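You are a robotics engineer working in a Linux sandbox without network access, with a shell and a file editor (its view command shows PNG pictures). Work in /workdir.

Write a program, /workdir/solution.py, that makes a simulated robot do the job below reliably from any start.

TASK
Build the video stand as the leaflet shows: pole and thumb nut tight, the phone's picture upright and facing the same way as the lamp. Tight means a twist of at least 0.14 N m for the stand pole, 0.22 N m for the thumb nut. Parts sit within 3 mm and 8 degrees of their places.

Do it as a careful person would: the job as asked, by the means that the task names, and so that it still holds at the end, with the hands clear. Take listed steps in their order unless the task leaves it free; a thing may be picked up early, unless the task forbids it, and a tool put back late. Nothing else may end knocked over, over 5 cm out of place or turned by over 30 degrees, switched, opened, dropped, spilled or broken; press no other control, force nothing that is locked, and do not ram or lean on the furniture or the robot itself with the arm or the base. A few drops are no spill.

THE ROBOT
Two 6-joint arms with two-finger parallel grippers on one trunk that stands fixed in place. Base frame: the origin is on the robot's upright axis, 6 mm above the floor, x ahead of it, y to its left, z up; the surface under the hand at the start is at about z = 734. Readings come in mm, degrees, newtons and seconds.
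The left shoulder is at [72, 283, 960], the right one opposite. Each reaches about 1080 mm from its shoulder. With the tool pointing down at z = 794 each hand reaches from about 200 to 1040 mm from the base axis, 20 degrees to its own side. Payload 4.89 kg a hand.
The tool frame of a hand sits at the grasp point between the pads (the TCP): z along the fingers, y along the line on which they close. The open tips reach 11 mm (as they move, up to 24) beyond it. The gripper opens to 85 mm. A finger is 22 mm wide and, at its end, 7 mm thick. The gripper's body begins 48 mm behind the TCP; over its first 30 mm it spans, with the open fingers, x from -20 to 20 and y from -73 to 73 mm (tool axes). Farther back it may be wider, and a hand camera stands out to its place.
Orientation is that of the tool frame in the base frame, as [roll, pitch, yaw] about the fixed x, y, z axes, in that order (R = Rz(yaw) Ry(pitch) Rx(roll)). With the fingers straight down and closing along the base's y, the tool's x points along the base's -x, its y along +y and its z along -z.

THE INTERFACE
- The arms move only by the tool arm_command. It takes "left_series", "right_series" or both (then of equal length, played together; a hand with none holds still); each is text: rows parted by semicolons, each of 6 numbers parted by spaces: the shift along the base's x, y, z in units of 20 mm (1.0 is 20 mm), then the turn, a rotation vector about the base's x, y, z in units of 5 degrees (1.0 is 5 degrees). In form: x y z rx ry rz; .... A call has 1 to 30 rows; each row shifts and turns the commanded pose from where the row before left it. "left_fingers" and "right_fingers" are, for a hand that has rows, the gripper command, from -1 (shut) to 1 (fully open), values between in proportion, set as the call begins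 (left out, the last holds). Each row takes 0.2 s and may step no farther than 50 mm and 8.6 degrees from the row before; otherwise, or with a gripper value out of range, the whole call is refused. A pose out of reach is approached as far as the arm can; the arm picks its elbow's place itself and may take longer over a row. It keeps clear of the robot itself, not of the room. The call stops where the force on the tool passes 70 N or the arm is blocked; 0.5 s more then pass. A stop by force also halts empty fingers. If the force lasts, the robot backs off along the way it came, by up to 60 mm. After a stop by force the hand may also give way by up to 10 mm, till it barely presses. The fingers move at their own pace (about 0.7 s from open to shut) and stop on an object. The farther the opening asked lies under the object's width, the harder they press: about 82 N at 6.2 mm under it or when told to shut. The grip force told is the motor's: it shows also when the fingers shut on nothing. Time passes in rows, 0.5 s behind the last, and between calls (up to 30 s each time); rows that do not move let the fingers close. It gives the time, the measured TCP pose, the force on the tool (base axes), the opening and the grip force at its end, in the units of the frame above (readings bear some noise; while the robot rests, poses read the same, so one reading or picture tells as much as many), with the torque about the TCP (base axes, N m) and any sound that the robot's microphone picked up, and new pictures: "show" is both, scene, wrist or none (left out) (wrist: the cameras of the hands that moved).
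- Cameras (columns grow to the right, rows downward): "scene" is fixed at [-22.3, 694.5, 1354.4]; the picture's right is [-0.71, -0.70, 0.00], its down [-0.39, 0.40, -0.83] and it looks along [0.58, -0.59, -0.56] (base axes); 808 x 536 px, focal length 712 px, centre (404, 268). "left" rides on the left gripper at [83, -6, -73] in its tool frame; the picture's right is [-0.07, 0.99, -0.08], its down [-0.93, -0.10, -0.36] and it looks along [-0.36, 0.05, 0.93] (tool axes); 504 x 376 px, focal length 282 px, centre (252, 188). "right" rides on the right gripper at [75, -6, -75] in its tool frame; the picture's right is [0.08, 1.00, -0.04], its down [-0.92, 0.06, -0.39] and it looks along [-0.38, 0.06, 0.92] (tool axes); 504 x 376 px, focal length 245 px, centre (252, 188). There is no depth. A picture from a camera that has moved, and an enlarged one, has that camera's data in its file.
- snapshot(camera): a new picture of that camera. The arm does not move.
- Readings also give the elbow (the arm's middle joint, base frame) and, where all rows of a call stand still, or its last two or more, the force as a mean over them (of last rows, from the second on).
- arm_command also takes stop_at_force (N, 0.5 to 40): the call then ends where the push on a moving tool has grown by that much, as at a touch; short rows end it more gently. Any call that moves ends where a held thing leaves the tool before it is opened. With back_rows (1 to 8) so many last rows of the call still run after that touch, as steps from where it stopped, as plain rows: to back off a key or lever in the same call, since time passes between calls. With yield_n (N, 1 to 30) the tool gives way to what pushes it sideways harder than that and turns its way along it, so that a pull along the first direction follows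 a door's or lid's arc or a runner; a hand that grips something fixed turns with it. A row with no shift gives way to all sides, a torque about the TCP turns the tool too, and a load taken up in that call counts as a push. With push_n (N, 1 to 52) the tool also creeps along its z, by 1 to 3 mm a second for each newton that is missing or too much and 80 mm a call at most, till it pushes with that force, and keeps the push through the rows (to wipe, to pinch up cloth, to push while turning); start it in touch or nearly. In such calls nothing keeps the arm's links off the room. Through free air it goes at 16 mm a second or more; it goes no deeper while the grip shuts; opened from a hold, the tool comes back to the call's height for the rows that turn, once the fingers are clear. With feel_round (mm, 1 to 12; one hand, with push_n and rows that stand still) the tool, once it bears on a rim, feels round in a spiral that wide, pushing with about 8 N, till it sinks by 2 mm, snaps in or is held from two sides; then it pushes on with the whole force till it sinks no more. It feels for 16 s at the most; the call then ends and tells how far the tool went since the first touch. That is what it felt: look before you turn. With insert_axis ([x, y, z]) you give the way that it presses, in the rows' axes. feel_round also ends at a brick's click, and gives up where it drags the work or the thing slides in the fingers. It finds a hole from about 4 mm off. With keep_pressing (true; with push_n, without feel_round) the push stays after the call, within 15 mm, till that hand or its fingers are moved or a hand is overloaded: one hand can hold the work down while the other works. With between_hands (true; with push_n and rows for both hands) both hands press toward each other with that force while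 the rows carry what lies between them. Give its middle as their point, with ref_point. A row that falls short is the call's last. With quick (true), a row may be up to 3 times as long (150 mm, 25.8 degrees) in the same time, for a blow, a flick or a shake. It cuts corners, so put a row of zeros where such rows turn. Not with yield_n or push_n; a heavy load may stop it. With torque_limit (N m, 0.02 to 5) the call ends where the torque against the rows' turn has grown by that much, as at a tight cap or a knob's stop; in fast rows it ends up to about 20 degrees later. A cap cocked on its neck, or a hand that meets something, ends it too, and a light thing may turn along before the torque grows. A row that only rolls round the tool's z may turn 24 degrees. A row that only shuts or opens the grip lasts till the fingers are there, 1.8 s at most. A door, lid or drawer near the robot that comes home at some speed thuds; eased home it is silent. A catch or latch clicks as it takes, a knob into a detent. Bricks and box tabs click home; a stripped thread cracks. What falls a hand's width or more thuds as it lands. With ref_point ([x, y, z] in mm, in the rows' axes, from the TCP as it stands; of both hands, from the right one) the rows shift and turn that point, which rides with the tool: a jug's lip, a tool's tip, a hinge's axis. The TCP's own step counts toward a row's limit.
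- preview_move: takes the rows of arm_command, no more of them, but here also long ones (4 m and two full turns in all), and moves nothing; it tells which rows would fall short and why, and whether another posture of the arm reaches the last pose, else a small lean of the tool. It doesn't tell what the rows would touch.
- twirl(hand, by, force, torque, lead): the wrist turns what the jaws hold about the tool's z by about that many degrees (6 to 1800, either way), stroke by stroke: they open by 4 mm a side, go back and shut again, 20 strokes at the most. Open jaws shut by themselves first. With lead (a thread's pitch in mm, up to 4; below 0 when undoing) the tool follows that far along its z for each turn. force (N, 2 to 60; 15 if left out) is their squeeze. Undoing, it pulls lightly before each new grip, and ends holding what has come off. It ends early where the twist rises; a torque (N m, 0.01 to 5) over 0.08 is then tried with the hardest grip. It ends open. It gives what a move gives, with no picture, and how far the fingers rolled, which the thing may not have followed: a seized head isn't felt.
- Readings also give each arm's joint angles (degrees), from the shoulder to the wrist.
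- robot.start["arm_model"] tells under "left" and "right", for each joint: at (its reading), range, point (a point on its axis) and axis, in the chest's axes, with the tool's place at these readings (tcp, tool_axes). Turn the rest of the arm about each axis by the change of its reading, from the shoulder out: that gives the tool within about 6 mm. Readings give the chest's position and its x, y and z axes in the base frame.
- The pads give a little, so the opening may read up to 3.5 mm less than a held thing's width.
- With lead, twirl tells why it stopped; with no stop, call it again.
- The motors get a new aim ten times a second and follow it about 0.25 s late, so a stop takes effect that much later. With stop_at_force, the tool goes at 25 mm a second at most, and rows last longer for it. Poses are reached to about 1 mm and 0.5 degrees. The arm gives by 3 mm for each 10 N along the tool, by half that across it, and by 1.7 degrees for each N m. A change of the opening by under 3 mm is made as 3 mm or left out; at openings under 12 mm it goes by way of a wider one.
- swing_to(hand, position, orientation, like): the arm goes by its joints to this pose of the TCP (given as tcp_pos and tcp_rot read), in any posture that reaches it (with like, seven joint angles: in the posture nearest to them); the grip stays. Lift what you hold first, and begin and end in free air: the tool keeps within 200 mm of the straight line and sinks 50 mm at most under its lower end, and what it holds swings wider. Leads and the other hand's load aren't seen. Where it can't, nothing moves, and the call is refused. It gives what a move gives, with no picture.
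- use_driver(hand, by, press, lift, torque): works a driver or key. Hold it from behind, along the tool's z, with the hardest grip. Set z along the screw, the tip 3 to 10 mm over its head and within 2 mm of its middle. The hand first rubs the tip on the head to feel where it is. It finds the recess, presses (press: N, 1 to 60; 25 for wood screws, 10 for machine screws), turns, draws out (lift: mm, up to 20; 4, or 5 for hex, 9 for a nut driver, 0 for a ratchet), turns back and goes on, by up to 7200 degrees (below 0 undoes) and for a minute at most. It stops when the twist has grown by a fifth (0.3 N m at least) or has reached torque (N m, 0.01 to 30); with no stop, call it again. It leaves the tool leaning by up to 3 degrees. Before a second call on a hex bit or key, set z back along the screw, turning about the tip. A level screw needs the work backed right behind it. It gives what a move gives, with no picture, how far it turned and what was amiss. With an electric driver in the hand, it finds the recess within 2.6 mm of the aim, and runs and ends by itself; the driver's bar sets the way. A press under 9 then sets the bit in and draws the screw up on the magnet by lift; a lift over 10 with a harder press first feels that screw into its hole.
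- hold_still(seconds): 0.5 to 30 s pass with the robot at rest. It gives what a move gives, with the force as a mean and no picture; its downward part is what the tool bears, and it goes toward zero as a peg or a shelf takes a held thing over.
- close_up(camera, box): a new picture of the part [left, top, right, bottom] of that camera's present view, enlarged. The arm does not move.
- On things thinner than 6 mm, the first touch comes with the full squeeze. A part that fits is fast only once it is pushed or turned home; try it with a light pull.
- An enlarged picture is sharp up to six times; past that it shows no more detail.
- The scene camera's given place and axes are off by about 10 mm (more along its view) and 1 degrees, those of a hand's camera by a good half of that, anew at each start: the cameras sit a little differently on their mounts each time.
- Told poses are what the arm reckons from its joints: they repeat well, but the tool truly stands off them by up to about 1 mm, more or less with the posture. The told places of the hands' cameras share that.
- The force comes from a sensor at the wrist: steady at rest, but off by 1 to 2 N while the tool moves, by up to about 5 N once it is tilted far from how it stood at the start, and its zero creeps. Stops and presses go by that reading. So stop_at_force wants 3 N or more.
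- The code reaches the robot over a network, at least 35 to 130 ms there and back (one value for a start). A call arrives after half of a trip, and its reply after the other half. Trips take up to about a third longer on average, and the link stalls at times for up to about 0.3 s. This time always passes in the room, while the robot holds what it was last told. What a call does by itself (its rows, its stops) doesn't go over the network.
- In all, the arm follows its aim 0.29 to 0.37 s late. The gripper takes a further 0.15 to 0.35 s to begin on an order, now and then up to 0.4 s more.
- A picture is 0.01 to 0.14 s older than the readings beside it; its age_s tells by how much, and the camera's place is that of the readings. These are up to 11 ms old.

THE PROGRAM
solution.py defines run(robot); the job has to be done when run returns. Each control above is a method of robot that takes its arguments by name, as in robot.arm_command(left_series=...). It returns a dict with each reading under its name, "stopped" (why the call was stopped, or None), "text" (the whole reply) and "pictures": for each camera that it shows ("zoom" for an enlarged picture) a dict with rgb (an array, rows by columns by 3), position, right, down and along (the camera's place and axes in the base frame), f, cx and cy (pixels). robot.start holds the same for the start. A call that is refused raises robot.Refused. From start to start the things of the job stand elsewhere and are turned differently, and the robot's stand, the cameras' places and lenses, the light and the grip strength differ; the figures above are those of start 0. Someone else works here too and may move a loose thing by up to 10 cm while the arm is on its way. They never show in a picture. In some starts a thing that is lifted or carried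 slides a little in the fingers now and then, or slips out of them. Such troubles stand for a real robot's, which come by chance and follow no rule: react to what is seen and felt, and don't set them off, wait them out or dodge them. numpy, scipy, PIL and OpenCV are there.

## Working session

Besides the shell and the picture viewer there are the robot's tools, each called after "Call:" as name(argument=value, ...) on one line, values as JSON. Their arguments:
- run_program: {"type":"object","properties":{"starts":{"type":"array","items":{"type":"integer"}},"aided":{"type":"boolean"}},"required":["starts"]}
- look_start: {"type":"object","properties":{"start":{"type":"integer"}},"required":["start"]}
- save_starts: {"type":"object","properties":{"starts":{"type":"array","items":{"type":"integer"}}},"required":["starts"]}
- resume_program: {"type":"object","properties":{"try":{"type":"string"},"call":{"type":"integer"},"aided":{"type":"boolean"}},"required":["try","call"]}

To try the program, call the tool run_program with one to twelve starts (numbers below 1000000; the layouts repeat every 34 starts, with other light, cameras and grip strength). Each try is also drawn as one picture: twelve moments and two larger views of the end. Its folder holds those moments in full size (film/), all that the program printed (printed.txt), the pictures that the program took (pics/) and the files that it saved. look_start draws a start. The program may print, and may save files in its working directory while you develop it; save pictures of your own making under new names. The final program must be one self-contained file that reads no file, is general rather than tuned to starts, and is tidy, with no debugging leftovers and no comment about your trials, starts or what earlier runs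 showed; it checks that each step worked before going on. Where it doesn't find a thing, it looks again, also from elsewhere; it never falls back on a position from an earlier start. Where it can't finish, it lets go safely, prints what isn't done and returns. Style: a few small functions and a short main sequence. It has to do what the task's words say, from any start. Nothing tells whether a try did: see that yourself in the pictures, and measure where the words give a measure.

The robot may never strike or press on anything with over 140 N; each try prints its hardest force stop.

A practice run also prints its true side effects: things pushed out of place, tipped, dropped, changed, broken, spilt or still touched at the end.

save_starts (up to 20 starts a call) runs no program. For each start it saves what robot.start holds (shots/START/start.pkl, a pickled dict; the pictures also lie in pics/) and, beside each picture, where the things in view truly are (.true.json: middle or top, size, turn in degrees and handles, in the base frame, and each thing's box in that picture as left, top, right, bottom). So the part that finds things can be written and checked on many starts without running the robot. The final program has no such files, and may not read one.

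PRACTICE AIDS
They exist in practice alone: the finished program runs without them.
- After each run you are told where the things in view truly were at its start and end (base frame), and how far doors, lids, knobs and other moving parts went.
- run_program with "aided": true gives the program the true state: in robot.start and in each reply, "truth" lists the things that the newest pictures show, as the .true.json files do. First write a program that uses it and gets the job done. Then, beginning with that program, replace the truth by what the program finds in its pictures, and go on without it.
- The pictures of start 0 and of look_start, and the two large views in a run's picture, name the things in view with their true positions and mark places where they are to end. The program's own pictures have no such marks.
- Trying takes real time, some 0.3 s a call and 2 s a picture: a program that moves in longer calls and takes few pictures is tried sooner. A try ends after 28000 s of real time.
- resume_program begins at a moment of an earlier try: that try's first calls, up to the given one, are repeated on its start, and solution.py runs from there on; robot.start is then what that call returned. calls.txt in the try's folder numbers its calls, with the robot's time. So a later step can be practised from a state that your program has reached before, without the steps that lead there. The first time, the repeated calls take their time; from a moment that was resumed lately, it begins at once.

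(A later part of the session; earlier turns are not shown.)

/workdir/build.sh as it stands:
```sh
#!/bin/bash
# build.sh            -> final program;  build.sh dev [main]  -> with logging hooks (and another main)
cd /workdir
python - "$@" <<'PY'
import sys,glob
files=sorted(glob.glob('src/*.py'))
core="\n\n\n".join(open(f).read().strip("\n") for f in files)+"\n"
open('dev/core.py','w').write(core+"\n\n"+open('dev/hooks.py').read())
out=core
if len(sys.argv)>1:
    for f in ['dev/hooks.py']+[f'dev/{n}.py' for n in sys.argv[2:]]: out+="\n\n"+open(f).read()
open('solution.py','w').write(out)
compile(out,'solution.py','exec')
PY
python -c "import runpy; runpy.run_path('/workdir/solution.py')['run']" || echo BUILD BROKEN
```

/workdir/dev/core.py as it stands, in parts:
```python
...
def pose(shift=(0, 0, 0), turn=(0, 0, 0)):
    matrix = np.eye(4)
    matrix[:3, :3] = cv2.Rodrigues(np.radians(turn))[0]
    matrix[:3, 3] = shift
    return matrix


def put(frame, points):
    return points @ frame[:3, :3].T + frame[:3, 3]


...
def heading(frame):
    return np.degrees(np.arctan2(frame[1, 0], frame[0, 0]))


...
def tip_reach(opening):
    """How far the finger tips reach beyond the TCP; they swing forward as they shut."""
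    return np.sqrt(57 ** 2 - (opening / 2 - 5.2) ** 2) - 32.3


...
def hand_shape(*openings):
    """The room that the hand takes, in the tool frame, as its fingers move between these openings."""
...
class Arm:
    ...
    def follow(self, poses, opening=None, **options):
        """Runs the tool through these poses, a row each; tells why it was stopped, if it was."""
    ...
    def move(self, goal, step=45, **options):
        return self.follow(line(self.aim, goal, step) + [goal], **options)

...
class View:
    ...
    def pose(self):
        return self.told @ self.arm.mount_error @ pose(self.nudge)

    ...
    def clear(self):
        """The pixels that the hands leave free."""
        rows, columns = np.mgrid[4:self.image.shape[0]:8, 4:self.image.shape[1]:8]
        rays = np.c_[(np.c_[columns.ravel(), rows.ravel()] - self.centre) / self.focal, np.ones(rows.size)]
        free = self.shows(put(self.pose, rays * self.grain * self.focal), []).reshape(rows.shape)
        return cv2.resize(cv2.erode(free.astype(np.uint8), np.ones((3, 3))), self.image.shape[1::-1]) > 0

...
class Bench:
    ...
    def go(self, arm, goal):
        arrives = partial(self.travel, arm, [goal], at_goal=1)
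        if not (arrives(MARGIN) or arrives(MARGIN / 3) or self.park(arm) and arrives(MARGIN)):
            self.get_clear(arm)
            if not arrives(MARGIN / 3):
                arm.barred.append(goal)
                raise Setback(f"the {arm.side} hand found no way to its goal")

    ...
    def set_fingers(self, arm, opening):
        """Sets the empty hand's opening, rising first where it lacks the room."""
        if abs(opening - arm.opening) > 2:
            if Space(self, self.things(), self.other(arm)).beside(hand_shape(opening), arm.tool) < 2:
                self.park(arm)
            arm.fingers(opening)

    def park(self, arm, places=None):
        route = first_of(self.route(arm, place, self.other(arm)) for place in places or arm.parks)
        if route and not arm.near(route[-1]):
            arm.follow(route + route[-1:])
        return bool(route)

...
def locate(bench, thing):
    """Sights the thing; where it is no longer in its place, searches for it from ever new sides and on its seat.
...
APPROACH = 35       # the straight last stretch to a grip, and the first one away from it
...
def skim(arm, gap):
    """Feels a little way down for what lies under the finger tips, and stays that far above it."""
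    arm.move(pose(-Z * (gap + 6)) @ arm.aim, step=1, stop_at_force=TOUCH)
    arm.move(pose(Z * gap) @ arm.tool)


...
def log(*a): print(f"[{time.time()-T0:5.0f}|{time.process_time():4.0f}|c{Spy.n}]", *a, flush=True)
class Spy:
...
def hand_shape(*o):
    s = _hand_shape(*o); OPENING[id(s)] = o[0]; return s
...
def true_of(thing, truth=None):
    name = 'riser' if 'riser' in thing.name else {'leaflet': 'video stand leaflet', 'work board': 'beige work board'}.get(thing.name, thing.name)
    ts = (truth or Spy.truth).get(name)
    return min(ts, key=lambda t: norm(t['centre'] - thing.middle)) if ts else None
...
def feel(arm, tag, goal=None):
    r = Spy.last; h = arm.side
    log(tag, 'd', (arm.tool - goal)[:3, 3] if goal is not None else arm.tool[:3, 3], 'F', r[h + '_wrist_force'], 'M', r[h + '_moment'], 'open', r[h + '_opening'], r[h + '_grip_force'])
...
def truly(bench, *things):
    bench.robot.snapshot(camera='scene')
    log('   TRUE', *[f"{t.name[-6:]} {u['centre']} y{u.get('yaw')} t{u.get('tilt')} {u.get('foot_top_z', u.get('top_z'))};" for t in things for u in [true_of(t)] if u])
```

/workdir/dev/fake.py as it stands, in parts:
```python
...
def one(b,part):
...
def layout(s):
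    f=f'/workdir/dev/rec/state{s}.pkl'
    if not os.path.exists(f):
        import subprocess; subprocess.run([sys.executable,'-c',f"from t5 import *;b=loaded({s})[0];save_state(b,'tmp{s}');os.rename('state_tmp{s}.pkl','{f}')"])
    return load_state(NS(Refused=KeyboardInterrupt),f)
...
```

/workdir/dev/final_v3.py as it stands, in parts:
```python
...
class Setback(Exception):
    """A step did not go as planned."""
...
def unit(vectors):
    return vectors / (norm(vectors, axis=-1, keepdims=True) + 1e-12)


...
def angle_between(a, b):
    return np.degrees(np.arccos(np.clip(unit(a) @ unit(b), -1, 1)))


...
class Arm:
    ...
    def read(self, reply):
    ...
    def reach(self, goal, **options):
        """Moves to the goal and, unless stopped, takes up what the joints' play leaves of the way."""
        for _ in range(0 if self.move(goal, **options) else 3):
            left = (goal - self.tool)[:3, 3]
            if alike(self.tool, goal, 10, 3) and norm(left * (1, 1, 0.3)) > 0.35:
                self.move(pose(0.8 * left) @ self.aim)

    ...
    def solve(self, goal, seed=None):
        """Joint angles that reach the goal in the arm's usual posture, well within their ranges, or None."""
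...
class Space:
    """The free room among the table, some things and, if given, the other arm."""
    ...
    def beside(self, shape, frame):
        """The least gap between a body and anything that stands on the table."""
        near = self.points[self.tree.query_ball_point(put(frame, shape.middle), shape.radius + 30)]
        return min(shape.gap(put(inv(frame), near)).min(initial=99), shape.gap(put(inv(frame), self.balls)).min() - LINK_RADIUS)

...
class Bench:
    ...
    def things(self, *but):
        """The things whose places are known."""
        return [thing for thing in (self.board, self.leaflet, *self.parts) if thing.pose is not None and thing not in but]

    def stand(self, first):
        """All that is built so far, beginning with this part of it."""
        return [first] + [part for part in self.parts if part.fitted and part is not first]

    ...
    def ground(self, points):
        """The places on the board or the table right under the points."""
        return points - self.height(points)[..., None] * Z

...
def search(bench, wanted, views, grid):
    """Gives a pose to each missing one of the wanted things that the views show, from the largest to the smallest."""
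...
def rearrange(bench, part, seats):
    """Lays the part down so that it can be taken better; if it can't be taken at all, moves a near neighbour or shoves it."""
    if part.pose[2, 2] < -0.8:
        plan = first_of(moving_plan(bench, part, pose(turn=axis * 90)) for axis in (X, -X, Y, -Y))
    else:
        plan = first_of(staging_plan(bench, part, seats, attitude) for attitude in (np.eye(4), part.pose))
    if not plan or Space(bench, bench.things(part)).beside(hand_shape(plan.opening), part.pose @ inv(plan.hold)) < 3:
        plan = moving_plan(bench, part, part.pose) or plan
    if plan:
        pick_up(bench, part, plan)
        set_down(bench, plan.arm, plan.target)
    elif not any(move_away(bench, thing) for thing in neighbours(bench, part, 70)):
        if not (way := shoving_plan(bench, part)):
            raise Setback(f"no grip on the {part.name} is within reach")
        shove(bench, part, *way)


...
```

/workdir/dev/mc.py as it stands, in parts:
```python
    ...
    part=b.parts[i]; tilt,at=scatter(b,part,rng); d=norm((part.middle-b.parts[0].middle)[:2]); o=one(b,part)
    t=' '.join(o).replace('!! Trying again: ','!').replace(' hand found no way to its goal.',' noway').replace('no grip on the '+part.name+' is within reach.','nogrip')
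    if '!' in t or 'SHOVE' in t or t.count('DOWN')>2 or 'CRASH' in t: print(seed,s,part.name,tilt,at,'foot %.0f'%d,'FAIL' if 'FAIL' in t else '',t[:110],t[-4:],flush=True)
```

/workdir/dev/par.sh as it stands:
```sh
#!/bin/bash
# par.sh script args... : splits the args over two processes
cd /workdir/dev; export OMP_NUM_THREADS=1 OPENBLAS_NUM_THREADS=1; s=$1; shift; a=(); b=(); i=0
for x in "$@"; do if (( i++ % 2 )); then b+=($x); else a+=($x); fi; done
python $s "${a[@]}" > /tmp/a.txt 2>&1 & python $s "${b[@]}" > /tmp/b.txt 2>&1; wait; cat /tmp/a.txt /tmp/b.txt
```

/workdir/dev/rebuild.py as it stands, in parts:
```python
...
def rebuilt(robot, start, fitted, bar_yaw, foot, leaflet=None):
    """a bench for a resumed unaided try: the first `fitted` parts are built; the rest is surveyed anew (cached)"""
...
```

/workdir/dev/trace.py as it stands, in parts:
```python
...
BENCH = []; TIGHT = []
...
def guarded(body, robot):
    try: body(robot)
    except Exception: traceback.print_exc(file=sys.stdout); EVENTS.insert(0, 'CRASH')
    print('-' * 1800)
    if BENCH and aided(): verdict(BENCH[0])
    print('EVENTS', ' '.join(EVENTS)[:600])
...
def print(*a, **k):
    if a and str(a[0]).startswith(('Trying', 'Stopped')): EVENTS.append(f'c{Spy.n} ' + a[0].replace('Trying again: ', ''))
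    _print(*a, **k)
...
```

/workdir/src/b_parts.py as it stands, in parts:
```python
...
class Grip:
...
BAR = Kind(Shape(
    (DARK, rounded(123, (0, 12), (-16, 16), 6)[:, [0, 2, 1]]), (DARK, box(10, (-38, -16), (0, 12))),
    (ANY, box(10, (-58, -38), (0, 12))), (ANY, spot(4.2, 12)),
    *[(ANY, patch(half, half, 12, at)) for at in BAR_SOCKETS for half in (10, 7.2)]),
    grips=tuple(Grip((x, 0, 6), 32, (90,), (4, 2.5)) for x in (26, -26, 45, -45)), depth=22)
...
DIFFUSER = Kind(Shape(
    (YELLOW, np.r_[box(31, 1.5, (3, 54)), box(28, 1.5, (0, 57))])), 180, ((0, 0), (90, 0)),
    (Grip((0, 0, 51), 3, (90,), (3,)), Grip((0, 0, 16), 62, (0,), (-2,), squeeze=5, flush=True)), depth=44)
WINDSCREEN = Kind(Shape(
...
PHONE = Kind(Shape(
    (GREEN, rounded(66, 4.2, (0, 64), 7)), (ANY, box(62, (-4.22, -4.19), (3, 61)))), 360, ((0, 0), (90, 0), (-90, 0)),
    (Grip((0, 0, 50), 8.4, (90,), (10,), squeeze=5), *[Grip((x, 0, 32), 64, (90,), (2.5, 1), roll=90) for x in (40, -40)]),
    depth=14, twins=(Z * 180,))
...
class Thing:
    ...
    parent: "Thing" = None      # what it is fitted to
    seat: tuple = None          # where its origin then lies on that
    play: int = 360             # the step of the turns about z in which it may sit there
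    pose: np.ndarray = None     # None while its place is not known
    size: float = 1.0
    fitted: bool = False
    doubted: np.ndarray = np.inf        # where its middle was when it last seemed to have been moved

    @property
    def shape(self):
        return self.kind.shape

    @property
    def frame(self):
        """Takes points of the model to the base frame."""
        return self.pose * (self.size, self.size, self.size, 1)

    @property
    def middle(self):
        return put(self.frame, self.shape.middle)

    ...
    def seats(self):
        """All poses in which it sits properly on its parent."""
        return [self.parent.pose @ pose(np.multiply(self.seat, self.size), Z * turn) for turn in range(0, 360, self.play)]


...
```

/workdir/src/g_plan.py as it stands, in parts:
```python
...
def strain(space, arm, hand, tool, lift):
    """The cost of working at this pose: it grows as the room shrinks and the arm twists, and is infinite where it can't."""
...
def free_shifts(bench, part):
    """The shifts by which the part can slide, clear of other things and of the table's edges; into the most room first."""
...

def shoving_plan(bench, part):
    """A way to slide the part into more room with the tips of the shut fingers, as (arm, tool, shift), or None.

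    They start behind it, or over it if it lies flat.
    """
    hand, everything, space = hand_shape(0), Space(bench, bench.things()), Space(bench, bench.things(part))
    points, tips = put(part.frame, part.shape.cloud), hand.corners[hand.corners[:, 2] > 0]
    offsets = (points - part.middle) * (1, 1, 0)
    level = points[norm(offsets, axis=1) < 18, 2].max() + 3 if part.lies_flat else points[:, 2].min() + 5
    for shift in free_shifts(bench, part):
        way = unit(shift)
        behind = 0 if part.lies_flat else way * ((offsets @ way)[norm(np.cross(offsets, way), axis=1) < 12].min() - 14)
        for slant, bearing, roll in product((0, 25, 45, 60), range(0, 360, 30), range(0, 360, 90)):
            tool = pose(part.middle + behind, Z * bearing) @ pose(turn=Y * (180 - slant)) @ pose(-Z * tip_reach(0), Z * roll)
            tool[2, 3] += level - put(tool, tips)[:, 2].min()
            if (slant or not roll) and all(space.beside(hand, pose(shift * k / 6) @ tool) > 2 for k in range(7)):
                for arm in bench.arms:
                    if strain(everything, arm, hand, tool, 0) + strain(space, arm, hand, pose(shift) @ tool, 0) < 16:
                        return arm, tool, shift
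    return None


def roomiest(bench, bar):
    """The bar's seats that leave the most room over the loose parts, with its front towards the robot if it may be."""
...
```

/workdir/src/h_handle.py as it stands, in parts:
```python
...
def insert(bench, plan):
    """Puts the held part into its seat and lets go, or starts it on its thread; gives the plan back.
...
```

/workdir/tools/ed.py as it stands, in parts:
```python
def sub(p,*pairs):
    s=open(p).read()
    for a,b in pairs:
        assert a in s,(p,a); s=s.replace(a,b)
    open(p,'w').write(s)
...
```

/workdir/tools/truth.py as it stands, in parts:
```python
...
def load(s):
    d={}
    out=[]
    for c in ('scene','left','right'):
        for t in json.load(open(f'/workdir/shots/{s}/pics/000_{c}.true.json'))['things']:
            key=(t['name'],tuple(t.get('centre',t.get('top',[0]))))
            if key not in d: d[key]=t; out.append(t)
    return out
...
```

```bash
cd /workdir && grep -v " fit " runs/067_start244735/printed.txt | cut -c1-220 | head -50; python - <<'EOF'
import json
j=json.load(open('/workdir/shots/244735/pics/000_scene.true.json'))
for t in (j if isinstance(j,list) else j['things']):
    if 'diff' in t['name'] or 'board' in t['name']: print(t)
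EOF
ls runs/067_start244735/pics | sed -n 60,100p | tr '\n' ' '
```

```text
[    4|   1|c2] sweep (0, 90, 180, -90)
[   44|   3|c46] k 0.9970445279762185
[   59|  11|c47] STATE rebuilt
[   59|  11|c47] ===== amber diffuser
[   59|  11|c47] STATE amber_diffuser
[   74|  12|c59]    sight amber diffuser 2 views [-0.  -0.4  0.3  0.   0. ]
[   74|  12|c59] shove amber diffuser left lean 0 [15. 26.  0.] [-0.  -0.4  0.3  0.   0. ]
[   90|  12|c65]      pull d [-0.5  0.5  1.1] F [0.7, 0.1, 2.3] M [0.01, 0.06, 0.0] open 0.0 30.5
[  101|  12|c69]    err amber diffuser [15.  25.6  0.3  0.   0. ] tilt 90.0 [754.0, 757.0]
[  119|  16|c76]    sight amber diffuser 2 views [-0.1 -0.3  0.7  0.   0. ]
[  119|  16|c76] shove amber diffuser right lean 0 [15. 26.  0.] [-0.1 -0.3  0.7  0.   0. ]
[  135|  16|c81]      pull d [-0.2 -1.   1.5] F [0.6, 1.0, 0.7] M [-0.06, 0.06, 0.01] open 0.0 30.5
[  148|  16|c85]    err amber diffuser [14.9 25.7  0.7  0.   0. ] tilt 90.0 [754.0, 757.0]
[  161|  19|c92]    sight amber diffuser 2 views [-0.1 -0.1  0.4  0.   0.6]
[  161|  20|c92] shove amber diffuser left lean 0 [15. 26.  0.] [-0.1 -0.1  0.4  0.   0.6]
[  181|  20|c97]      pull d [0.4 1.  1. ] F [0.0, 0.1, 1.1] M [0.04, 0.0, 0.02] open 0.0 30.3
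[  192|  20|c101]    err amber diffuser [14.9 25.9  0.4  0.   0.6] tilt 90.6 [754.0, 757.0]
[  209|  23|c108]    sight amber diffuser 2 views [ 0.1 -0.   0.4  0.   0.6]
[  209|  24|c108] shove amber diffuser right lean 0 [15. 26.  0.] [ 0.1 -0.   0.4  0.   0.6]
[  223|  24|c113]      pull d [1.5 2.  1.7] F [-0.4, 1.0, 0.9] M [-0.1, -0.05, 0.01] open 0.0 29.5
[  234|  24|c117]    err amber diffuser [15.1 25.9  0.4  0.   0.6] tilt 90.6 [754.0, 757.0]
[  245|  27|c124]    sight amber diffuser 2 views [0.  0.1 0.5 0.  0.7]
Trying again: the amber diffuser can't be taken the way it has to go in.
[  266|  28|c136]    sight amber diffuser 2 views [0.2 0.3 0.2 0.  0.7]
[  267|  29|c136] shove amber diffuser left lean 0 [15. 26.  0.] [0.2 0.3 0.2 0.  0.7]
[  280|  29|c141]      pull d [0.1 1.1 1.3] F [0.3, -0.2, 0.8] M [0.09, 0.04, 0.03] open 0.0 29.7
[  290|  29|c145]    err amber diffuser [15.2 26.3  0.2  0.   0.7] tilt 90.7 [754.0, 757.0]
[  307|  33|c152]    sight amber diffuser 2 views [0.2 0.3 0.3 0.  0.6]
[  307|  33|c152] shove amber diffuser right lean 0 [15. 26.  0.] [0.2 0.3 0.3 0.  0.6]
[  321|  33|c157]      pull d [-0.5  1.   1.8] F [-0.4, 1.1, 1.5] M [-0.08, -0.03, 0.03] open 0.0 29.9
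[  332|  33|c161]    err amber diffuser [14.2 25.3  0.3  0.   0.6] tilt 90.6 [754.0, 757.0]
[  344|  37|c168]    sight amber diffuser 2 views [-0.6 -0.5  0.5  0.   0.6]
[  344|  37|c168] shove amber diffuser left lean 0 [15. 26.  0.] [-0.6 -0.5  0.5  0.   0.6]
[  362|  38|c173]      pull d [1.4 1.7 0.7] F [-0.2, 0.1, 1.1] M [0.02, -0.02, 0.02] open 0.0 29.7
[  373|  38|c177]    err amber diffuser [14.4 25.5  0.5  0.   0.6] tilt 90.6 [754.0, 757.0]
[  390|  41|c184]    sight amber diffuser 2 views [-0.4 -0.2  0.5  0.   0.6]
[  391|  42|c184] shove amber diffuser right lean 0 [15. 26.  0.] [-0.4 -0.2  0.5  0.   0.6]
[  405|  42|c189]      pull d [0.1 0.7 1.7] F [0.4, 0.9, 1.2] M [-0.08, 0.07, 0.03] open 0.0 30.0
[  417|  42|c193]    err amber diffuser [14.6 25.7  0.5  0.   0.6] tilt 90.6 [754.0, 757.0]
[  429|  45|c200]    sight amber diffuser 2 views [-0.3 -0.1  0.4  0.   0.6]
Trying again: the amber diffuser can't be taken the way it has to go in.
[  451|  46|c212]    sight amber diffuser 2 views [-0.3 -0.   0.3  0.   0.6]
[  451|  47|c212] shove amber diffuser left lean 0 [15. 26.  0.] [-0.3 -0.   0.3  0.   0.6]
[  466|  47|c217]      pull d [0.5 1.  0.8] F [-0.3, -0.3, 0.7] M [0.05, -0.08, 0.01] open 0.0 29.6
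[  477|  47|c221]    err amber diffuser [14.7 25.9  0.3  0.   0.6] tilt 90.6 [754.0, 757.0]
[  494|  51|c228]    sight amber diffuser 2 views [-0.3  0.1  0.4  0.   0.5]
[  494|  51|c228] shove amber diffuser right lean 0 [15. 26.  0.] [-0.3  0.1  0.4  0.   0.5]
[  506|  51|c233]      pull d [ 0.9 -0.1  1.9] F [-0.6, 1.1, 1.2] M [-0.09, -0.07, 0.01] open 0.0 29.7
[  517|  51|c237]    err amber diffuser [14.7 26.   0.4  0.   0.5] tilt 90.5 [754.0, 757.0]
[  530|  54|c244]    sight amber diffuser 2 views [-0.1 -0.   0.5  0.   0.6]
{'name': 'amber diffuser', 'centre': [557.0, -276.0, 783.0], 'size': [62.0, 3.0, 57.0], 'yaw': -84.0, 'tilt': 3, 'foot_top_z': [754.0, 811.0], 'box': [379, 402, 420, 460]}
{'name': 'beige work board', 'centre': [648.0, -99.0, 755.0], 'size': [658.0, 299.0, 26.0], 'yaw': -84.0, 'tilt': 0, 'foot_top_z': [742.0, 768.0], 'box': [158, 236, 628, 536]}
1143_zoom.png 1144_zoom.json 1144_zoom.png 1145_zoom.json 1145_zoom.png 1146_zoom.json 1146_zoom.png 1149_zoom.json 1149_zoom.png 1150_zoom.json 1150_zoom.png 1151_zoom.json 1151_zoom.png 1152_zoom.json 1152_zoom.png 1156_zoom.json 1156_zoom.png 1157_zoom.json 1157_zoom.png 1158_zoom.json 1158_zoom.png 1159_zoom.json 1159_zoom.png 1163_zoom.json 1163_zoom.png 1164_zoom.json 1164_zoom.png 1165_zoom.json 1165_zoom.png 1166_zoom.json 1166_zoom.png 1169_zoom.json 1169_zoom.png 1170_zoom.json 1170_zoom.png 1171_zoom.json 1171_zoom.png 1172_zoom.json 1172_zoom.png 1176_zoom.json 1176_zoom.png 
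```

```bash
cd /workdir && cat > dev/main_z.py <<'EOF'
def body(robot):
    b=rebuilt(robot,244735,10,-137,(707,-80,768),dict(centre=[1004,-103,875],yaw=-90)); d=b.parts[10]; arm=b.arms[1]
    locate(b,d); b.park(b.arms[0]); b.set_fingers(arm,0); way=-b.board.pose[:3,0]; h=heading(b.board.pose)
    hand=hand_shape(0); tips=hand.corners[hand.corners[:,2]>0]
    for slant,bearing,roll,push in (0,90,0,5),(0,90,0,14),(0,90,0,2),(25,90,0,6),(25,90,90,6),(25,180,0,6),(45,90,0,6),(5,90,0,6),(0,90,90,6):
        b.robot.snapshot(camera='right'); b.robot.snapshot(camera='scene'); c=np.array(true_of(d)['centre'],float)
        tool=pose(c,Z*(h+bearing))@pose(turn=Y*(180-slant))@pose(-Z*tip_reach(0),Z*roll); tool[2,3]+=c[2]+4-put(tool,tips)[:,2].min()
        try: b.go(arm,tool@pose(-Z*APPROACH))
        except Setback as e: log(e); continue
        arm.move(tool,stop_at_force=8); feel(arm,'free',tool); skim(arm,0)
        r=arm.follow([arm.aim]*8,push_n=push); feel(arm,'pressed %s'%r,tool)
        r=arm.move(pose(way*8)@arm.aim,step=1,push_n=push); feel(arm,'RESULT %s %s'%((slant,bearing,roll,push),r),tool)
        arm.move(pose(Z*35)@arm.aim,step=10); truly(b,d); d.pose=pose(np.array(true_of(d)['centre'])-d.middle)@d.pose
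    BENCH.clear()
def run(robot): guarded(body, Spy(robot))
EOF
./build.sh dev trace rebuild main_z
```

```text
(no output)
```

Call:
resume_program(try="064_start244735", call=569, aided=true)

```text
start 244735: the program ran to its end; ended at 1439 s after 153 calls; force stops 0; side effects: none; picture: runs/068_start244735/film.png
truly, at the start (base frame, mm): stand foot middle [705.0, -80.0, 768.0], turned 133.0 degrees; cross bar middle [562.0, -86.0, 760.0], turned -70.0 degrees; riser middle [487.0, 146.0, 774.0], turned 135.0 degrees; riser middle [766.0, -214.0, 774.0], turned -35.0 degrees; phone cradle middle [684.0, 120.0, 770.0], turned 146.0 degrees; demo phone middle [765.0, -320.0, 786.0], turned 96.0 degrees; video lamp middle [741.0, 305.0, 761.0], turned -138.0 degrees; amber diffuser middle [557.0, -276.0, 783.0], turned -84.0 degrees; lamp battery middle [799.0, -328.0, 783.0], turned 87.0 degrees; microphone holder middle [706.0, -188.0, 772.0], turned -45.0 degrees; microphone middle [713.0, -496.0, 775.0], turned -56.0 degrees; windscreen middle [656.0, -427.0, 772.0]; stand pole middle [450.0, 87.0, 759.0], turned -43.0 degrees; thumb nut middle [779.0, -167.0, 762.0], turned -15.0 degrees; beige work board middle [648.0, -99.0, 755.0], turned -84.0 degrees
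truly, at the end (base frame, mm): stand foot middle [707.0, -80.0, 768.0], turned 153.0 degrees; cross bar middle [693.0, -65.0, 837.0], turned -137.0 degrees; riser middle [630.0, -152.0, 852.0], turned -47.0 degrees; phone cradle middle [675.0, -46.0, 848.0], turned -138.0 degrees; demo phone middle [765.0, -320.0, 786.0], turned 96.0 degrees; video lamp middle [787.0, -13.0, 890.0], turned -137.0 degrees; amber diffuser middle [593.0, -272.0, 756.0], turned -84.0 degrees; lamp battery middle [799.0, -328.0, 783.0], turned 87.0 degrees; microphone holder middle [630.0, -151.0, 877.0], turned -137.0 degrees; microphone middle [630.0, -151.0, 909.0], turned -51.0 degrees; windscreen middle [656.0, -426.0, 772.0]; stand pole middle [707.0, -80.0, 813.0], turned 161.0 degrees; thumb nut middle [707.0, -80.0, 851.0], turned -107.0 degrees; beige work board middle [649.0, -99.0, 755.0], turned -84.0 degrees; video stand leaflet middle [1004.0, -103.0, 875.0], turned -90.0 degrees
[  313|  13|c142]    TRUE ffuser [593.0, -272.0, 756.0] y-84.0 t90 [754.0, 757.0];
[  321|  13|c147] free d [-0.2  0.6 -2.1] F [-0.3, 1.2, 0.1] M [-0.12, -0.05, 0.03] open 0.0 32.5
[  324|  13|c148]      pull d [-0.1  0.7  2.9] F [0.5, 1.2, 0.9] M [-0.11, 0.04, 0.03] open 0.0 29.3
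[  332|  13|c150] pressed None d [-0.1  0.7 -3.3] F [-1.1, 0.8, 5.2] M [-0.08, 0.04, 0.02] open 0.0 30.0
[  339|  13|c151]      pull d [ 0.4 -1.4 -0. ] F [1.2, -2.7, 6.5] M [-0.13, 0.05, 0.01] open 0.0 29.5
[  339|  13|c151] RESULT (0, 90, 90, 6) None d [-0.5  7.3 -3.3] F [1.2, -2.7, 6.5] M [-0.13, 0.05, 0.01] open 0.0 29.5
[  342|  13|c153]    TRUE ffuser [593.0, -272.0, 756.0] y-84.0 t90 [754.0, 757.0];
------------------------------------------------------------------------------------------------------------------------------------------------------------------------------------------------------------------------------------------------------------------------------------------------------------------------------------------------------------------------------------------------------------------------------------------------------------------------------------------------------------------------------------------------------------------------------------------------------------------------------------------------------------------------------------------------------------------------------------------------------------------------------------------------------------------------------------------------------------------------------------------------------------------------------------------------------------------------------------------------------------------------------------------------------------------------------------------------------------------------------------------------------------------------------------------------------------------------------------------------------------------------------------------------------------------------------------------------------------------------------------------------------------------------------------------------------------------------------------------------------------------------------------------------------------------------------------------------------------------------------------------------------------------------------------------------------------------------------------------------------------------------------------------------------------------------------------------------------------------------
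EVENTS
```

```bash
cd /workdir && grep -v " fit " runs/068_start244735/printed.txt | cut -c1-260 | head -70
```

```text
[    4|   1|c2] sweep (0, 90, 180, -90)
[   43|   3|c46] k 0.9975297607203762
[   60|  11|c47] STATE rebuilt
[   67|  12|c53]    sight amber diffuser 2 views [-0.1 -0.4 -1.4  0.   0. ]
[   75|  12|c59] free d [-0.7  0.3  0. ] F [0.3, 1.0, 0.0] M [-0.09, 0.06, 0.01] open 0.0 32.2
[   78|  12|c60]      pull d [-0.5  0.3  2.7] F [0.2, 0.4, 1.5] M [-0.03, 0.08, 0.03] open 0.0 29.8
[   87|  12|c62] pressed None d [-0.4  0.3 -3.5] F [-0.6, 0.5, 5.4] M [-0.04, 0.14, 0.02] open 0.0 29.9
[   93|  12|c63]      pull d [ 0.4 -0.7  0.1] F [-1.0, -2.1, 4.3] M [0.01, 0.01, 0.03] open 0.0 29.8
[   93|  12|c63] RESULT (0, 90, 0, 5) None d [-0.8  7.6 -3.4] F [-1.0, -2.1, 4.3] M [0.01, 0.01, 0.03] open 0.0 29.8
[   96|  12|c65]    TRUE ffuser [592.0, -273.0, 756.0] y-84.0 t90 [754.0, 757.0];
[  101|  12|c70] free d [-0.6  0.5 -1.7] F [0.5, 0.3, -0.2] M [0.0, 0.08, 0.02] open 0.0 32.0
[  104|  12|c71]      pull d [-0.7  0.7  2.9] F [0.0, 0.9, 0.6] M [-0.09, 0.01, 0.01] open 0.0 30.2
[  113|  12|c73] pressed None d [-0.5  0.7 -3.4] F [-3.0, 0.1, 12.0] M [-0.05, 0.1, 0.0] open 0.0 29.7
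[  119|  12|c74]      pull d [ 1.  -3.2 -0.1] F [-0.2, -8.7, 13.8] M [-0.27, 0.07, 0.05] open 0.0 29.8
[  119|  12|c74] RESULT (0, 90, 0, 14) None d [-0.3  5.5 -3.5] F [-0.2, -8.7, 13.8] M [-0.27, 0.07, 0.05] open 0.0 29.8
[  123|  12|c76]    TRUE ffuser [592.0, -273.0, 756.0] y-84.0 t90 [754.0, 757.0];
[  128|  12|c81] free d [ 0.  -0.3  0.2] F [0.5, 1.2, 0.1] M [-0.11, 0.08, 0.03] open 0.0 31.7
[  132|  12|c82]      pull d [ 0.4 -0.4  2.9] F [0.9, 1.2, 1.0] M [-0.12, 0.1, 0.02] open 0.0 29.6
[  141|  12|c84] pressed None d [ 0.4 -0.4 -3.2] F [0.1, 1.2, 2.6] M [-0.13, 0.06, 0.03] open 0.0 29.5
[  148|  12|c85]      pull d [-0.4  0.3 -0. ] F [-0.3, -0.9, 2.9] M [-0.11, 0.01, 0.04] open 0.0 29.6
[  148|  12|c85] RESULT (0, 90, 0, 2) None d [-0.8  7.9 -3.2] F [-0.3, -0.9, 2.9] M [-0.11, 0.01, 0.04] open 0.0 29.6
[  152|  12|c87]    TRUE ffuser [592.0, -273.0, 756.0] y-84.0 t90 [754.0, 757.0];
[  158|  12|c92] free d [-0.4 -0.4 -0.8] F [-0.6, -1.8, 0.8] M [0.26, -0.05, 0.13] open 0.0 32.0
[  161|  12|c93]      pull d [-0.  -0.3  3.9] F [-0.3, -1.3, 1.7] M [0.23, -0.02, 0.12] open 0.0 30.0
[  172|  12|c95] pressed None d [ 0.6 -0.1 -1.9] F [-1.4, -1.8, 6.0] M [0.25, -0.01, 0.13] open 0.0 30.1
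[  179|  12|c96]      pull d [ 0.9 -1.1 -0.2] F [-1.1, -4.7, 5.3] M [0.24, -0.08, 0.14] open 0.0 29.5
[  179|  12|c96] RESULT (25, 90, 0, 6) None d [ 0.7  6.8 -2.1] F [-1.1, -4.7, 5.3] M [0.24, -0.08, 0.14] open 0.0 29.5
[  183|  12|c98]    TRUE ffuser [592.0, -272.0, 756.0] y-84.0 t90 [754.0, 757.0];
[  191|  13|c103] free d [-0.6  0.3 -2.1] F [-1.2, -2.0, 1.3] M [0.3, -0.09, 0.15] open 0.0 31.3
[  195|  13|c104]      pull d [-0.6  0.5  1.4] F [0.1, -1.6, 1.8] M [0.26, -0.07, 0.13] open 0.0 32.1
[  204|  13|c106] pressed None d [ 0.2  0.6 -4.9] F [-1.2, -1.7, 5.5] M [0.25, -0.1, 0.12] open 0.0 32.4
[  210|  13|c107]      pull d [ 1.2 -0.9  0.1] F [-0.7, -4.3, 4.2] M [0.27, -0.1, 0.13] open 0.0 32.1
[  210|  13|c107] RESULT (25, 90, 90, 6) None d [ 0.6  7.7 -4.8] F [-0.7, -4.3, 4.2] M [0.27, -0.1, 0.13] open 0.0 32.1
[  214|  13|c109]    TRUE ffuser [592.0, -272.0, 756.0] y-84.0 t90 [754.0, 757.0];
[  225|  13|c114] free d [-0.7  0.4 -2.1] F [0.2, 2.3, 1.3] M [-0.29, 0.03, 0.05] open 0.0 30.2
[  229|  13|c115]      pull d [-0.7  0.3  3.8] F [0.2, 2.2, 1.8] M [-0.26, 0.01, 0.04] open 0.0 29.8
[  238|  13|c117] pressed None d [-0.4  1.4 -2. ] F [-0.5, 0.3, 6.3] M [-0.33, 0.01, 0.04] open 0.0 30.2
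[  245|  13|c118]      pull d [ 0.5 -1.2 -0.1] F [-0.1, 0.1, 3.2] M [-0.25, -0.01, 0.02] open 0.0 30.0
[  245|  13|c118] RESULT (25, 180, 0, 6) None d [-0.7  8.2 -2.1] F [-0.1, 0.1, 3.2] M [-0.25, -0.01, 0.02] open 0.0 30.0
[  249|  13|c120]    TRUE ffuser [593.0, -272.0, 756.0] y-84.0 t90 [754.0, 757.0];
[  258|  13|c125] free d [-1.2  1.5 -1.1] F [-1.6, -3.5, 1.9] M [0.37, -0.02, 0.38] open 0.0 29.5
[  262|  13|c126]      pull d [-0.9  1.3  4.9] F [-1.4, -2.8, 1.7] M [0.33, -0.05, 0.33] open 0.0 29.4
[  272|  13|c128] pressed None d [ 0.   1.2 -1.2] F [-2.2, -1.6, 4.4] M [0.39, -0.07, 0.35] open 0.0 30.1
[  279|  13|c129]      pull d [ 1.  -0.8 -0. ] F [-2.1, -7.2, 6.5] M [0.34, -0.11, 0.35] open 0.0 29.9
[  279|  13|c129] RESULT (45, 90, 0, 6) None d [ 0.2  8.4 -1.2] F [-2.1, -7.2, 6.5] M [0.34, -0.11, 0.35] open 0.0 29.9
[  282|  13|c131]    TRUE ffuser [593.0, -272.0, 756.0] y-84.0 t90 [754.0, 757.0];
[  289|  13|c136] free d [-0.9  1.2 -1.2] F [-0.1, 0.4, 0.4] M [-0.01, 0.0, 0.01] open 0.0 32.7
[  292|  13|c137]      pull d [-0.7  1.2  2.8] F [0.2, 0.7, 1.1] M [-0.02, -0.02, 0.01] open 0.0 29.7
[  302|  13|c139] pressed None d [-0.6  1.5 -3.4] F [-1.0, 1.2, 6.0] M [-0.04, 0.03, 0.01] open 0.0 29.7
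[  310|  13|c140]      pull d [ 0.5 -1.2  0.2] F [1.0, -2.0, 4.2] M [-0.09, 0.0, 0.03] open 0.0 30.0
[  310|  13|c140] RESULT (5, 90, 0, 6) None d [-0.9  8.3 -3.2] F [1.0, -2.0, 4.2] M [-0.09, 0.0, 0.03] open 0.0 30.0
[  313|  13|c142]    TRUE ffuser [593.0, -272.0, 756.0] y-84.0 t90 [754.0, 757.0];
[  321|  13|c147] free d [-0.2  0.6 -2.1] F [-0.3, 1.2, 0.1] M [-0.12, -0.05, 0.03] open 0.0 32.5
[  324|  13|c148]      pull d [-0.1  0.7  2.9] F [0.5, 1.2, 0.9] M [-0.11, 0.04, 0.03] open 0.0 29.3
[  332|  13|c150] pressed None d [-0.1  0.7 -3.3] F [-1.1, 0.8, 5.2] M [-0.08, 0.04, 0.02] open 0.0 30.0
[  339|  13|c151]      pull d [ 0.4 -1.4 -0. ] F [1.2, -2.7, 6.5] M [-0.13, 0.05, 0.01] open 0.0 29.5
[  339|  13|c151] RESULT (0, 90, 90, 6) None d [-0.5  7.3 -3.3] F [1.2, -2.7, 6.5] M [-0.13, 0.05, 0.01] open 0.0 29.5
[  342|  13|c153]    TRUE ffuser [593.0, -272.0, 756.0] y-84.0 t90 [754.0, 757.0];
--------------------------------------------------------------------------------------------------------------------------------------------------------------------------------------------------------------------------------------------------------------------
EVENTS 
```

```bash
cd /workdir; cat dev/fake.py; diff <(sed -n '/^def shove/,/^def hand_over/p' dev/final_v3.py) <(sed -n '/^def shove/,/^def hand_over/p' src/h_handle.py); sed -n '/^class Shape/,$p' src/a_geometry.py
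```

```text
"""Kinematic dry run: perfect vision, perfect arm."""
from off import *
import traceback
OUT=[]
def say(*a): OUT.append(' '.join(map(str,a)))
def follow(self,poses,opening=None,**o):
    if opening is not None: self.opening=max(opening,getattr(self,'stop',0))
    for p in poses:
        j=self.solve(p,self.joints)
        if j is None:
            j=self.solve(p)
            if j is None: FAULT[0]+=1; continue
        self.joints=j
    self.aim=self.tool=poses[-1]; ROWS[0]+=len(poses)+2.5
    if self.load: self.load.pose=self.tool@self.hold
ROWS=[0]; FAULT=[0]
Arm.follow=follow; Bench.settle=lambda s:None
Bench.close_view=lambda s,arm,t,span:NS(eye=arm.eye,project=lambda p:np.zeros(2),grain=1,agreement=lambda t,*a:-abs(turn_between(t.pose,s.parts[2].pose)[2]))
core.fit=lambda groups,views,*a,**k:[.6*bool(views)]*len(groups); core.phone_marks=lambda *a:0; core.likeness=lambda *a:.5
_g=core.grasp
def grasp(b,part,plan):
    say('%s%.1f %.0f/%.0f'%(plan.arm.side[0],plan.cost,lean(part.pose@inv(plan.hold)),lean(plan.target@inv(plan.hold)))+('' if part is CUR[0] else '('+part.name[-5:]+')'))
    plan.arm.stop=plan.width; _g(b,part,plan)
core.grasp=grasp
def lower(arm,target,depth): arm.move(target@inv(arm.hold)); return 0
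core.lower=lower; core.catch_thread=lambda *a:True
def screw(b,part,plan): b.park(b.other(plan.arm)) or say('NOPARK'); core.let_go(plan.arm); return True
core.screw_tight=screw
def wrap(name,tag):
    f=getattr(core,name)
    def g(*a,**k): say(tag); return f(*a,**k)
    setattr(core,name,g)
wrap('shove','SHOVE'); wrap('set_down','DOWN'); wrap('hand_over','RELAY')
_cv=core.close_views
def close_views(b,t):
    v=_cv(b,t)
    if len(v)<2: say('VIEWS%d'%len(v))
    return v
core.close_views=close_views
_m=core.measure
def measure(b,arm,*g):
    o=b.other(arm); p=put(inv(o.tool@o.mount),arm.load.pose[:3,3])
    if p[2]>420 or norm(p[:2])>.6*p[2]: say('NOWATCH')
    return _m(b,arm,*g)
core.measure=measure
core.print=lambda *a:say('!!',*a) if not a[0].startswith('The') else None
core.sweep=lambda *a:[]; core.search=lambda *a:None
CUR=[None]
def one(b,part):
    CUR[0]=part; OUT.clear(); t0=time.time()
    try: core.install(b,part)
    except Setback as e: say('FAIL',e)
    except Exception: say('CRASH',traceback.format_exc()[-330:]); say('x')
    if not part.fitted:
        for a in b.arms: a.load=None
        part.pose=part.seats()[0]; part.fitted=True
    if time.time()-t0>8: say('%.0fs'%(time.time()-t0))
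    return list(OUT)
def layout(s):
    f=f'/workdir/dev/rec/state{s}.pkl'
    if not os.path.exists(f):
        import subprocess; subprocess.run([sys.executable,'-c',f"from t5 import *;b=loaded({s})[0];save_state(b,'tmp{s}');os.rename('state_tmp{s}.pkl','{f}')"])
    return load_state(NS(Refused=KeyboardInterrupt),f)
def brief(part,o): return part.name[-6:]+' '+' '.join(o)[:420]+'; ' if len(o)>(3 if part.kind is POLE else 1) or o[0]=='SHOVE' or float(o[0][1:].split()[0])>12 else ''
if __name__=='__main__':
    for s in sys.argv[1:]:
        b=layout(s); ROWS[0]=FAULT[0]=0; print(s,end=': ')
        for part in b.parts[1:]:
            if part.pose is not None: print(brief(part,one(b,part)),end='')
        print('| faults',FAULT[0],flush=True)
5,7c5,11
<     if not arm.move(tool, stop_at_force=8):
<         if part.kind is DIFFUSER:
<             skim(arm, 0.8)
---
>     arm.barred.append(arm.aim)
>     met_something = arm.move(tool, stop_at_force=8)
>     if part.lies_flat:
>         skim(arm, 0)
>         arm.move(pose(shift) @ arm.aim, step=5, push_n=5)
>         part.pose = pose(shift) @ part.pose
>     elif not met_something:
11,12c15
<     arm.move(tool @ pose(-Z * APPROACH), step=10)
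<     arm.barred.append(arm.aim)
---
>     arm.move(arm.aim @ pose(-Z * APPROACH), step=10)
class Shape:
    """A body made of convex solids, each given as (colour, corners)."""

    def __init__(self, *solids):
        self.colours = [colour for colour, _ in solids]
        self.hulls = [ConvexHull(corners) for _, corners in solids]
        self.steps = [np.clip(np.ptp(corners, axis=0).max() / 60, 1.5, 6) for _, corners in solids]
        planes = [np.unique(hull.equations.round(5), axis=0) for hull in self.hulls]
        self.planes = np.vstack(planes)
        self.firsts = np.cumsum([0] + [len(p) for p in planes[:-1]])
        self.corners = np.vstack([corners for _, corners in solids])
        self.middle = (self.corners.min(0) + self.corners.max(0)) / 2
        self.radius = norm(self.corners - self.middle, axis=1).max()

    @cached_property
    def edges(self):
        """Samples along the edges: points, tangents, the normals of the two faces that meet there, and colours."""
        samples = []
        for hull, step, colour in zip(self.hulls, self.steps, self.colours):
            for (face, k), other in np.ndenumerate(hull.neighbors):
                normals = hull.equations[[face, other], :3]
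                a, b = hull.points[np.delete(hull.simplices[face], k)]
                if other > face and normals[0] @ normals[1] < 0.9999 and norm(b - a) > 0.3:
                    count = max(1, round(norm(b - a) / step))
                    samples += [(a + (b - a) * (i + 0.5) / count, unit(b - a), *normals, colour) for i in range(count)]
        return [np.array(column) for column in zip(*samples)]

    @cached_property
    def skin(self):
        """Samples of the outer faces: points, normals and colours."""
        random, samples, colours = np.random.default_rng(0), [], []
        for hull, step, colour in zip(self.hulls, self.steps, self.colours):
            a, b, c = hull.points[hull.simplices.T]
            areas = norm(np.cross(b - a, c - a), axis=1)
            faces = random.choice(len(areas), int(hull.area / step ** 2 / 3), p=areas / areas.sum())
            points = np.einsum("nk,nkj->nj", random.dirichlet((1, 1, 1), len(faces)), hull.points[hull.simplices[faces]])
            samples.append(np.c_[points, hull.equations[faces, :3]])
            colours += [colour] * len(faces)
        points, normals = np.hsplit(np.vstack(samples), 2)
        outer = self.gap(points + 0.005 * normals) > 0
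        return points[outer], normals[outer], np.array(colours)[outer]

    @cached_property
    def cloud(self):
        """Evenly spread points that stand for the body in clearance checks."""
        points = np.vstack([self.corners, self.edges[0], self.skin[0]])
        return points[np.unique((points / 3).round(), axis=0, return_index=True)[1]]

    def gap(self, points):
        """How far each point lies outside the body."""
        heights = self.planes[:, :3] @ points.T + self.planes[:, 3:]
        return np.min([rows.max(0) for rows in np.split(heights, self.firsts[1:])], axis=0)

    def hides(self, points, eye):
        """Whether the body lies between each point and the eye; the eye's own housing does not count."""
        near = points @ self.planes[:, :3].T + self.planes[:, 3]
        drop = near - (self.planes[:, :3] @ eye + self.planes[:, 3]) + 1e-9
        crossing = near / drop
        enters = np.maximum.reduceat(np.where(drop > 0, crossing, 0), self.firsts, axis=1)
        leaves = np.minimum.reduceat(np.where(drop < 0, crossing, 1), self.firsts, axis=1)
        return (enters < np.minimum(leaves, 1 - 25 / norm(points - eye, axis=1, keepdims=True))).any(1)

    def seen_edges(self, eye, most):
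        """Points on the edges that show from the eye, the way out across each and, on the outline, the colour within."""
        points, _, left, right, _ = self.edges
        a, b = ((eye - points) * left).sum(1) > 0, ((eye - points) * right).sum(1) > 0
        chosen = thinned(np.flatnonzero((a != b) | (a & ((left * right).sum(1) < 0.6))), most)
        chosen = chosen[~self.hides(points[chosen] + 0.1 * (left[chosen] + right[chosen]), eye)]
        points, tangents, left, right, colours = (column[chosen] for column in self.edges)
        across = unit(np.cross(tangents, points - eye))
        across *= np.sign((across * (left + right)).sum(1, keepdims=True) + 1e-9)
        return points, across, np.where(self.hides(2 * (points + across) - eye, eye), ANY, colours)

    def seen_skin(self, eye, most):
        """Points and colours of the coloured faces that show from the eye."""
        points, normals, colours = self.skin
        facing = thinned(np.flatnonzero(((unit(eye - points) * normals).sum(1) > 0.3) & (colours != ANY)), most)
        facing = facing[~self.hides(points[facing] + 0.1 * normals[facing], eye)]
        return points[facing], colours[facing]
```

```bash
cd /workdir && python - <<'EOF'
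import sys,re; sys.path.insert(0,'tools')
from ed import sub
old=open('dev/final_v3.py').read()
def func(text,name): return re.search(r'^def %s\(.*?(?=^def )'%name,text,re.S|re.M).group(0)
sub('src/b_parts.py',("""    @property
    def lies_flat(self):
        return self.kind in (DIFFUSER, PHONE) and abs(self.pose[2, 1]) > 0.9

""",""),
("""    (Grip((0, 0, 51), 3, (90,), (3,)), Grip((0, 0, 16), 62, (0,), (-2,), squeeze=5, flush=True)), depth=44)""",
"""    (Grip((0, 0, 51), 3, (90,), (3,)), *[Grip((0, 0, z), 62, (0,), (-2,), squeeze=5, flush=True) for z in (16, 32, 48, 6)],
     *[Grip((x, 0, 28.5), 57, (90,), (-2,), squeeze=5, roll=90, flush=True) for x in (0, 21, -21)]), depth=44)"""))
sub('src/h_handle.py',(func(open('src/h_handle.py').read(),'shove'),func(old,'shove')))
sub('src/g_plan.py',(func(open('src/g_plan.py').read(),'shoving_plan'),'''def pushes(part, way, aside):
    """Tool poses with the shut tips just behind the part, aside from its middle by that share of its half width."""
    points, corners = put(part.frame, part.shape.cloud), hand_shape(0).corners
    level, side = points[:, 2].min() + np.clip(0.45 * np.ptp(points[:, 2]), 3, 5), np.cross(Z, way)
    along, across = (points - part.middle) @ way, (points - part.middle) @ side
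    lane = aside * np.ptp(across) / 2
    rear = part.middle + lane * side + way * along[np.abs(across - lane) < 12].min(initial=part.shape.radius)
    for gap, slant, bearing, roll in product((14, 10), (0, 25, 45, 60), range(0, 360, 30), range(0, 360, 90)):
        if slant or not roll:
            tool = pose(rear - gap * way, Z * bearing) @ pose(turn=Y * (180 - slant)) @ pose(-Z * tip_reach(0), Z * roll)
            yield pose(Z * (level - put(tool, corners[corners[:, 2] > 0])[:, 2].min())) @ tool


def shoving_plan(bench, part):
    """A way to push the part into more room, at its middle if there is room behind that, as (arm, tool, shift), or None."""
    hand, everything, space = hand_shape(0), Space(bench, bench.things()), Space(bench, bench.things(part))
    for aside, shift in product((0, 0.6, -0.6, 1, -1), free_shifts(bench, part)):
        for tool in pushes(part, unit(shift), aside):
            if all(space.beside(hand, pose(shift * k / 6) @ tool) > 2 for k in range(7)):
                for arm in bench.arms:
                    if strain(everything, arm, hand, tool, 0) + strain(space, arm, hand, pose(shift) @ tool, 0) < 16:
                        return arm, tool, shift
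    return None


'''))
EOF
./build.sh
cat > dev/mc2.py <<'EOF'
"""Monte Carlo: the diffuser or phone has toppled near its slot or on the way to the stand."""
from fake import *
from scipy.optimize import linprog
def topple(b,part,rng,mode):
    home=part.middle; yaw0=heading(part.pose); sp=Space(b,b.things(part)); half=np.ptp(part.shape.corners,axis=0)/2*part.size
    while True:
        if mode==0: side=rng.choice((1,-1)); yaw=yaw0+rng.normal(0,6); at=home+part.pose[:3,1]*side*(half[2]+rng.uniform(-8,22))+part.pose[:3,0]*rng.normal(0,4)
        else: yaw=rng.uniform(0,360); at=home+(b.parts[0].middle-home)*rng.uniform(0,1.2)*(mode==2)+np.r_[rng.normal(0,35,2),0]
        F=pose(at*(1,1,0),Z*yaw); L=put(inv(F),sp.points); L=L[(np.abs(L[:,:2])<half[[0,2]]+.5).all(1)]
        g=np.array([(x,y,0) for x in np.linspace(-half[0],half[0],25) for y in np.linspace(-half[2],half[2],25)]); G=put(inv(F),b.ground(put(F,g)+Z*home[2]))
        if len(L) and L[:,2].max()>G[:,2].max()+20: continue
        A=np.r_[L,G]; r=linprog([0,0,1],A_ub=-np.c_[A[:,:2],np.ones(len(A))],b_ub=-A[:,2],bounds=(None,None)).x
        n=unit(np.array([-r[0],-r[1],1])); t=angle_between(n,Z)
        if t>32: continue
        part.pose=F@pose(Z*r[2],unit(np.cross(Z,n)+1e-9)*t)@pose(Z*half[1])@pose(turn=X*rng.choice((90,-90)))@pose(-part.shape.middle*part.size)
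        return round(t),put(inv(b.board.frame),part.middle)[:2].round()
def case(seed):
    rng=np.random.default_rng(seed); s=rng.integers(25); b=layout(s); i=10 if seed<1000 else 13
    for p in b.parts[1:i]:
        p.pose=roomiest(b,p)[0] if p.kind is BAR else p.seats()[0]; p.fitted=True
    for a in b.arms: a.aim=a.tool=a.parks[0]; a.joints=a.solve(a.tool)
    return b,b.parts[i],s,topple(b,b.parts[i],rng,seed%3)
if __name__=='__main__':
  for seed in map(int,sys.argv[1:]):
    b,part,s,(tilt,at)=case(seed); d=norm((part.middle-b.parts[0].middle)[:2])
    seen=set(); _f=core.fetch
    def once(b,p):
        key=p.pose.round(1).tobytes(),sum(len(a.barred) for a in b.arms)
        if key in seen: p.pose=None; raise Setback('stuck')
        seen.add(key); return _f(b,p)
    core.fetch=once; o=one(b,part); core.fetch=_f
    t=' '.join(o).replace('!! Trying again: ','!').replace(' hand found no way to its goal.',' noway').replace('no grip on the '+part.name+' is within reach.','nogrip')
    if '!' in t or t.count('SHOVE')>1 or t.count('DOWN')>2 or 'CRASH' in t: print(seed,s,tilt,at,'foot %.0f'%d,'FAIL' if 'FAIL' in t else '',t[:130],t[-4:],flush=True)
EOF
time dev/par.sh mc2.py $(seq 0 59)
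```

```text
real	1m2.551s
user	1m54.352s
sys	0m0.208s
```

```bash
cd /workdir && sed -i "s/t.count('SHOVE')>1/t.count('SHOVE')>int(os.environ.get('SH',1))/" dev/mc2.py && SH=0 dev/par.sh mc2.py $(seq 0 23); echo; time dev/par.sh mc2.py $(seq 60 239) $(seq 1000 1059)
```

```text
1014 14 11 [234.  43.] foot 225 FAIL SHOVE SHOVE SHOVE SHOVE !the demo phone can't be taken the way it has to go in. SHOVE SHOVE SHOVE SHOVE !the demo phone can't be t  60s
1050 8 13 [226.  42.] foot 175 FAIL SHOVE SHOVE SHOVE SHOVE !the demo phone can't be taken the way it has to go in. SHOVE SHOVE SHOVE SHOVE !the demo phone can't be t 108s
1052 16 15 [204.  69.] foot 159 FAIL SHOVE SHOVE SHOVE SHOVE !the demo phone can't be taken the way it has to go in. SHOVE SHOVE SHOVE SHOVE !the demo phone can't be t  92s
1005 10 15 [233.  61.] foot 244 FAIL SHOVE SHOVE SHOVE SHOVE !the demo phone can't be taken the way it has to go in. SHOVE !the right noway SHOVE SHOVE SHOVE SHOVE !th 141s
1011 7 15 [231.  64.] foot 258  SHOVE SHOVE SHOVE SHOVE !the demo phone can't be taken the way it has to go in. SHOVE SHOVE SHOVE SHOVE !the demo phone can't be t  21s
1023 6 12 [236.  44.] foot 235  SHOVE SHOVE SHOVE RELAY r13.9 12/45 l1.6 45/15 11s  11s
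1035 4 0 [235. 146.] foot 174  SHOVE SHOVE RELAY l5.5 0/45 r1.8 45/15 5/15
1053 7 0 [232. 145.] foot 275  SHOVE SHOVE RELAY r5.2 0/45 l1.8 45/15 5/15
1059 16 11 [231.  40.] foot 184 FAIL SHOVE SHOVE SHOVE SHOVE !the demo phone can't be taken the way it has to go in. SHOVE SHOVE SHOVE SHOVE !the demo phone can't be t  37s
real	8m37.103s
user	16m57.331s
sys	0m0.926s
```

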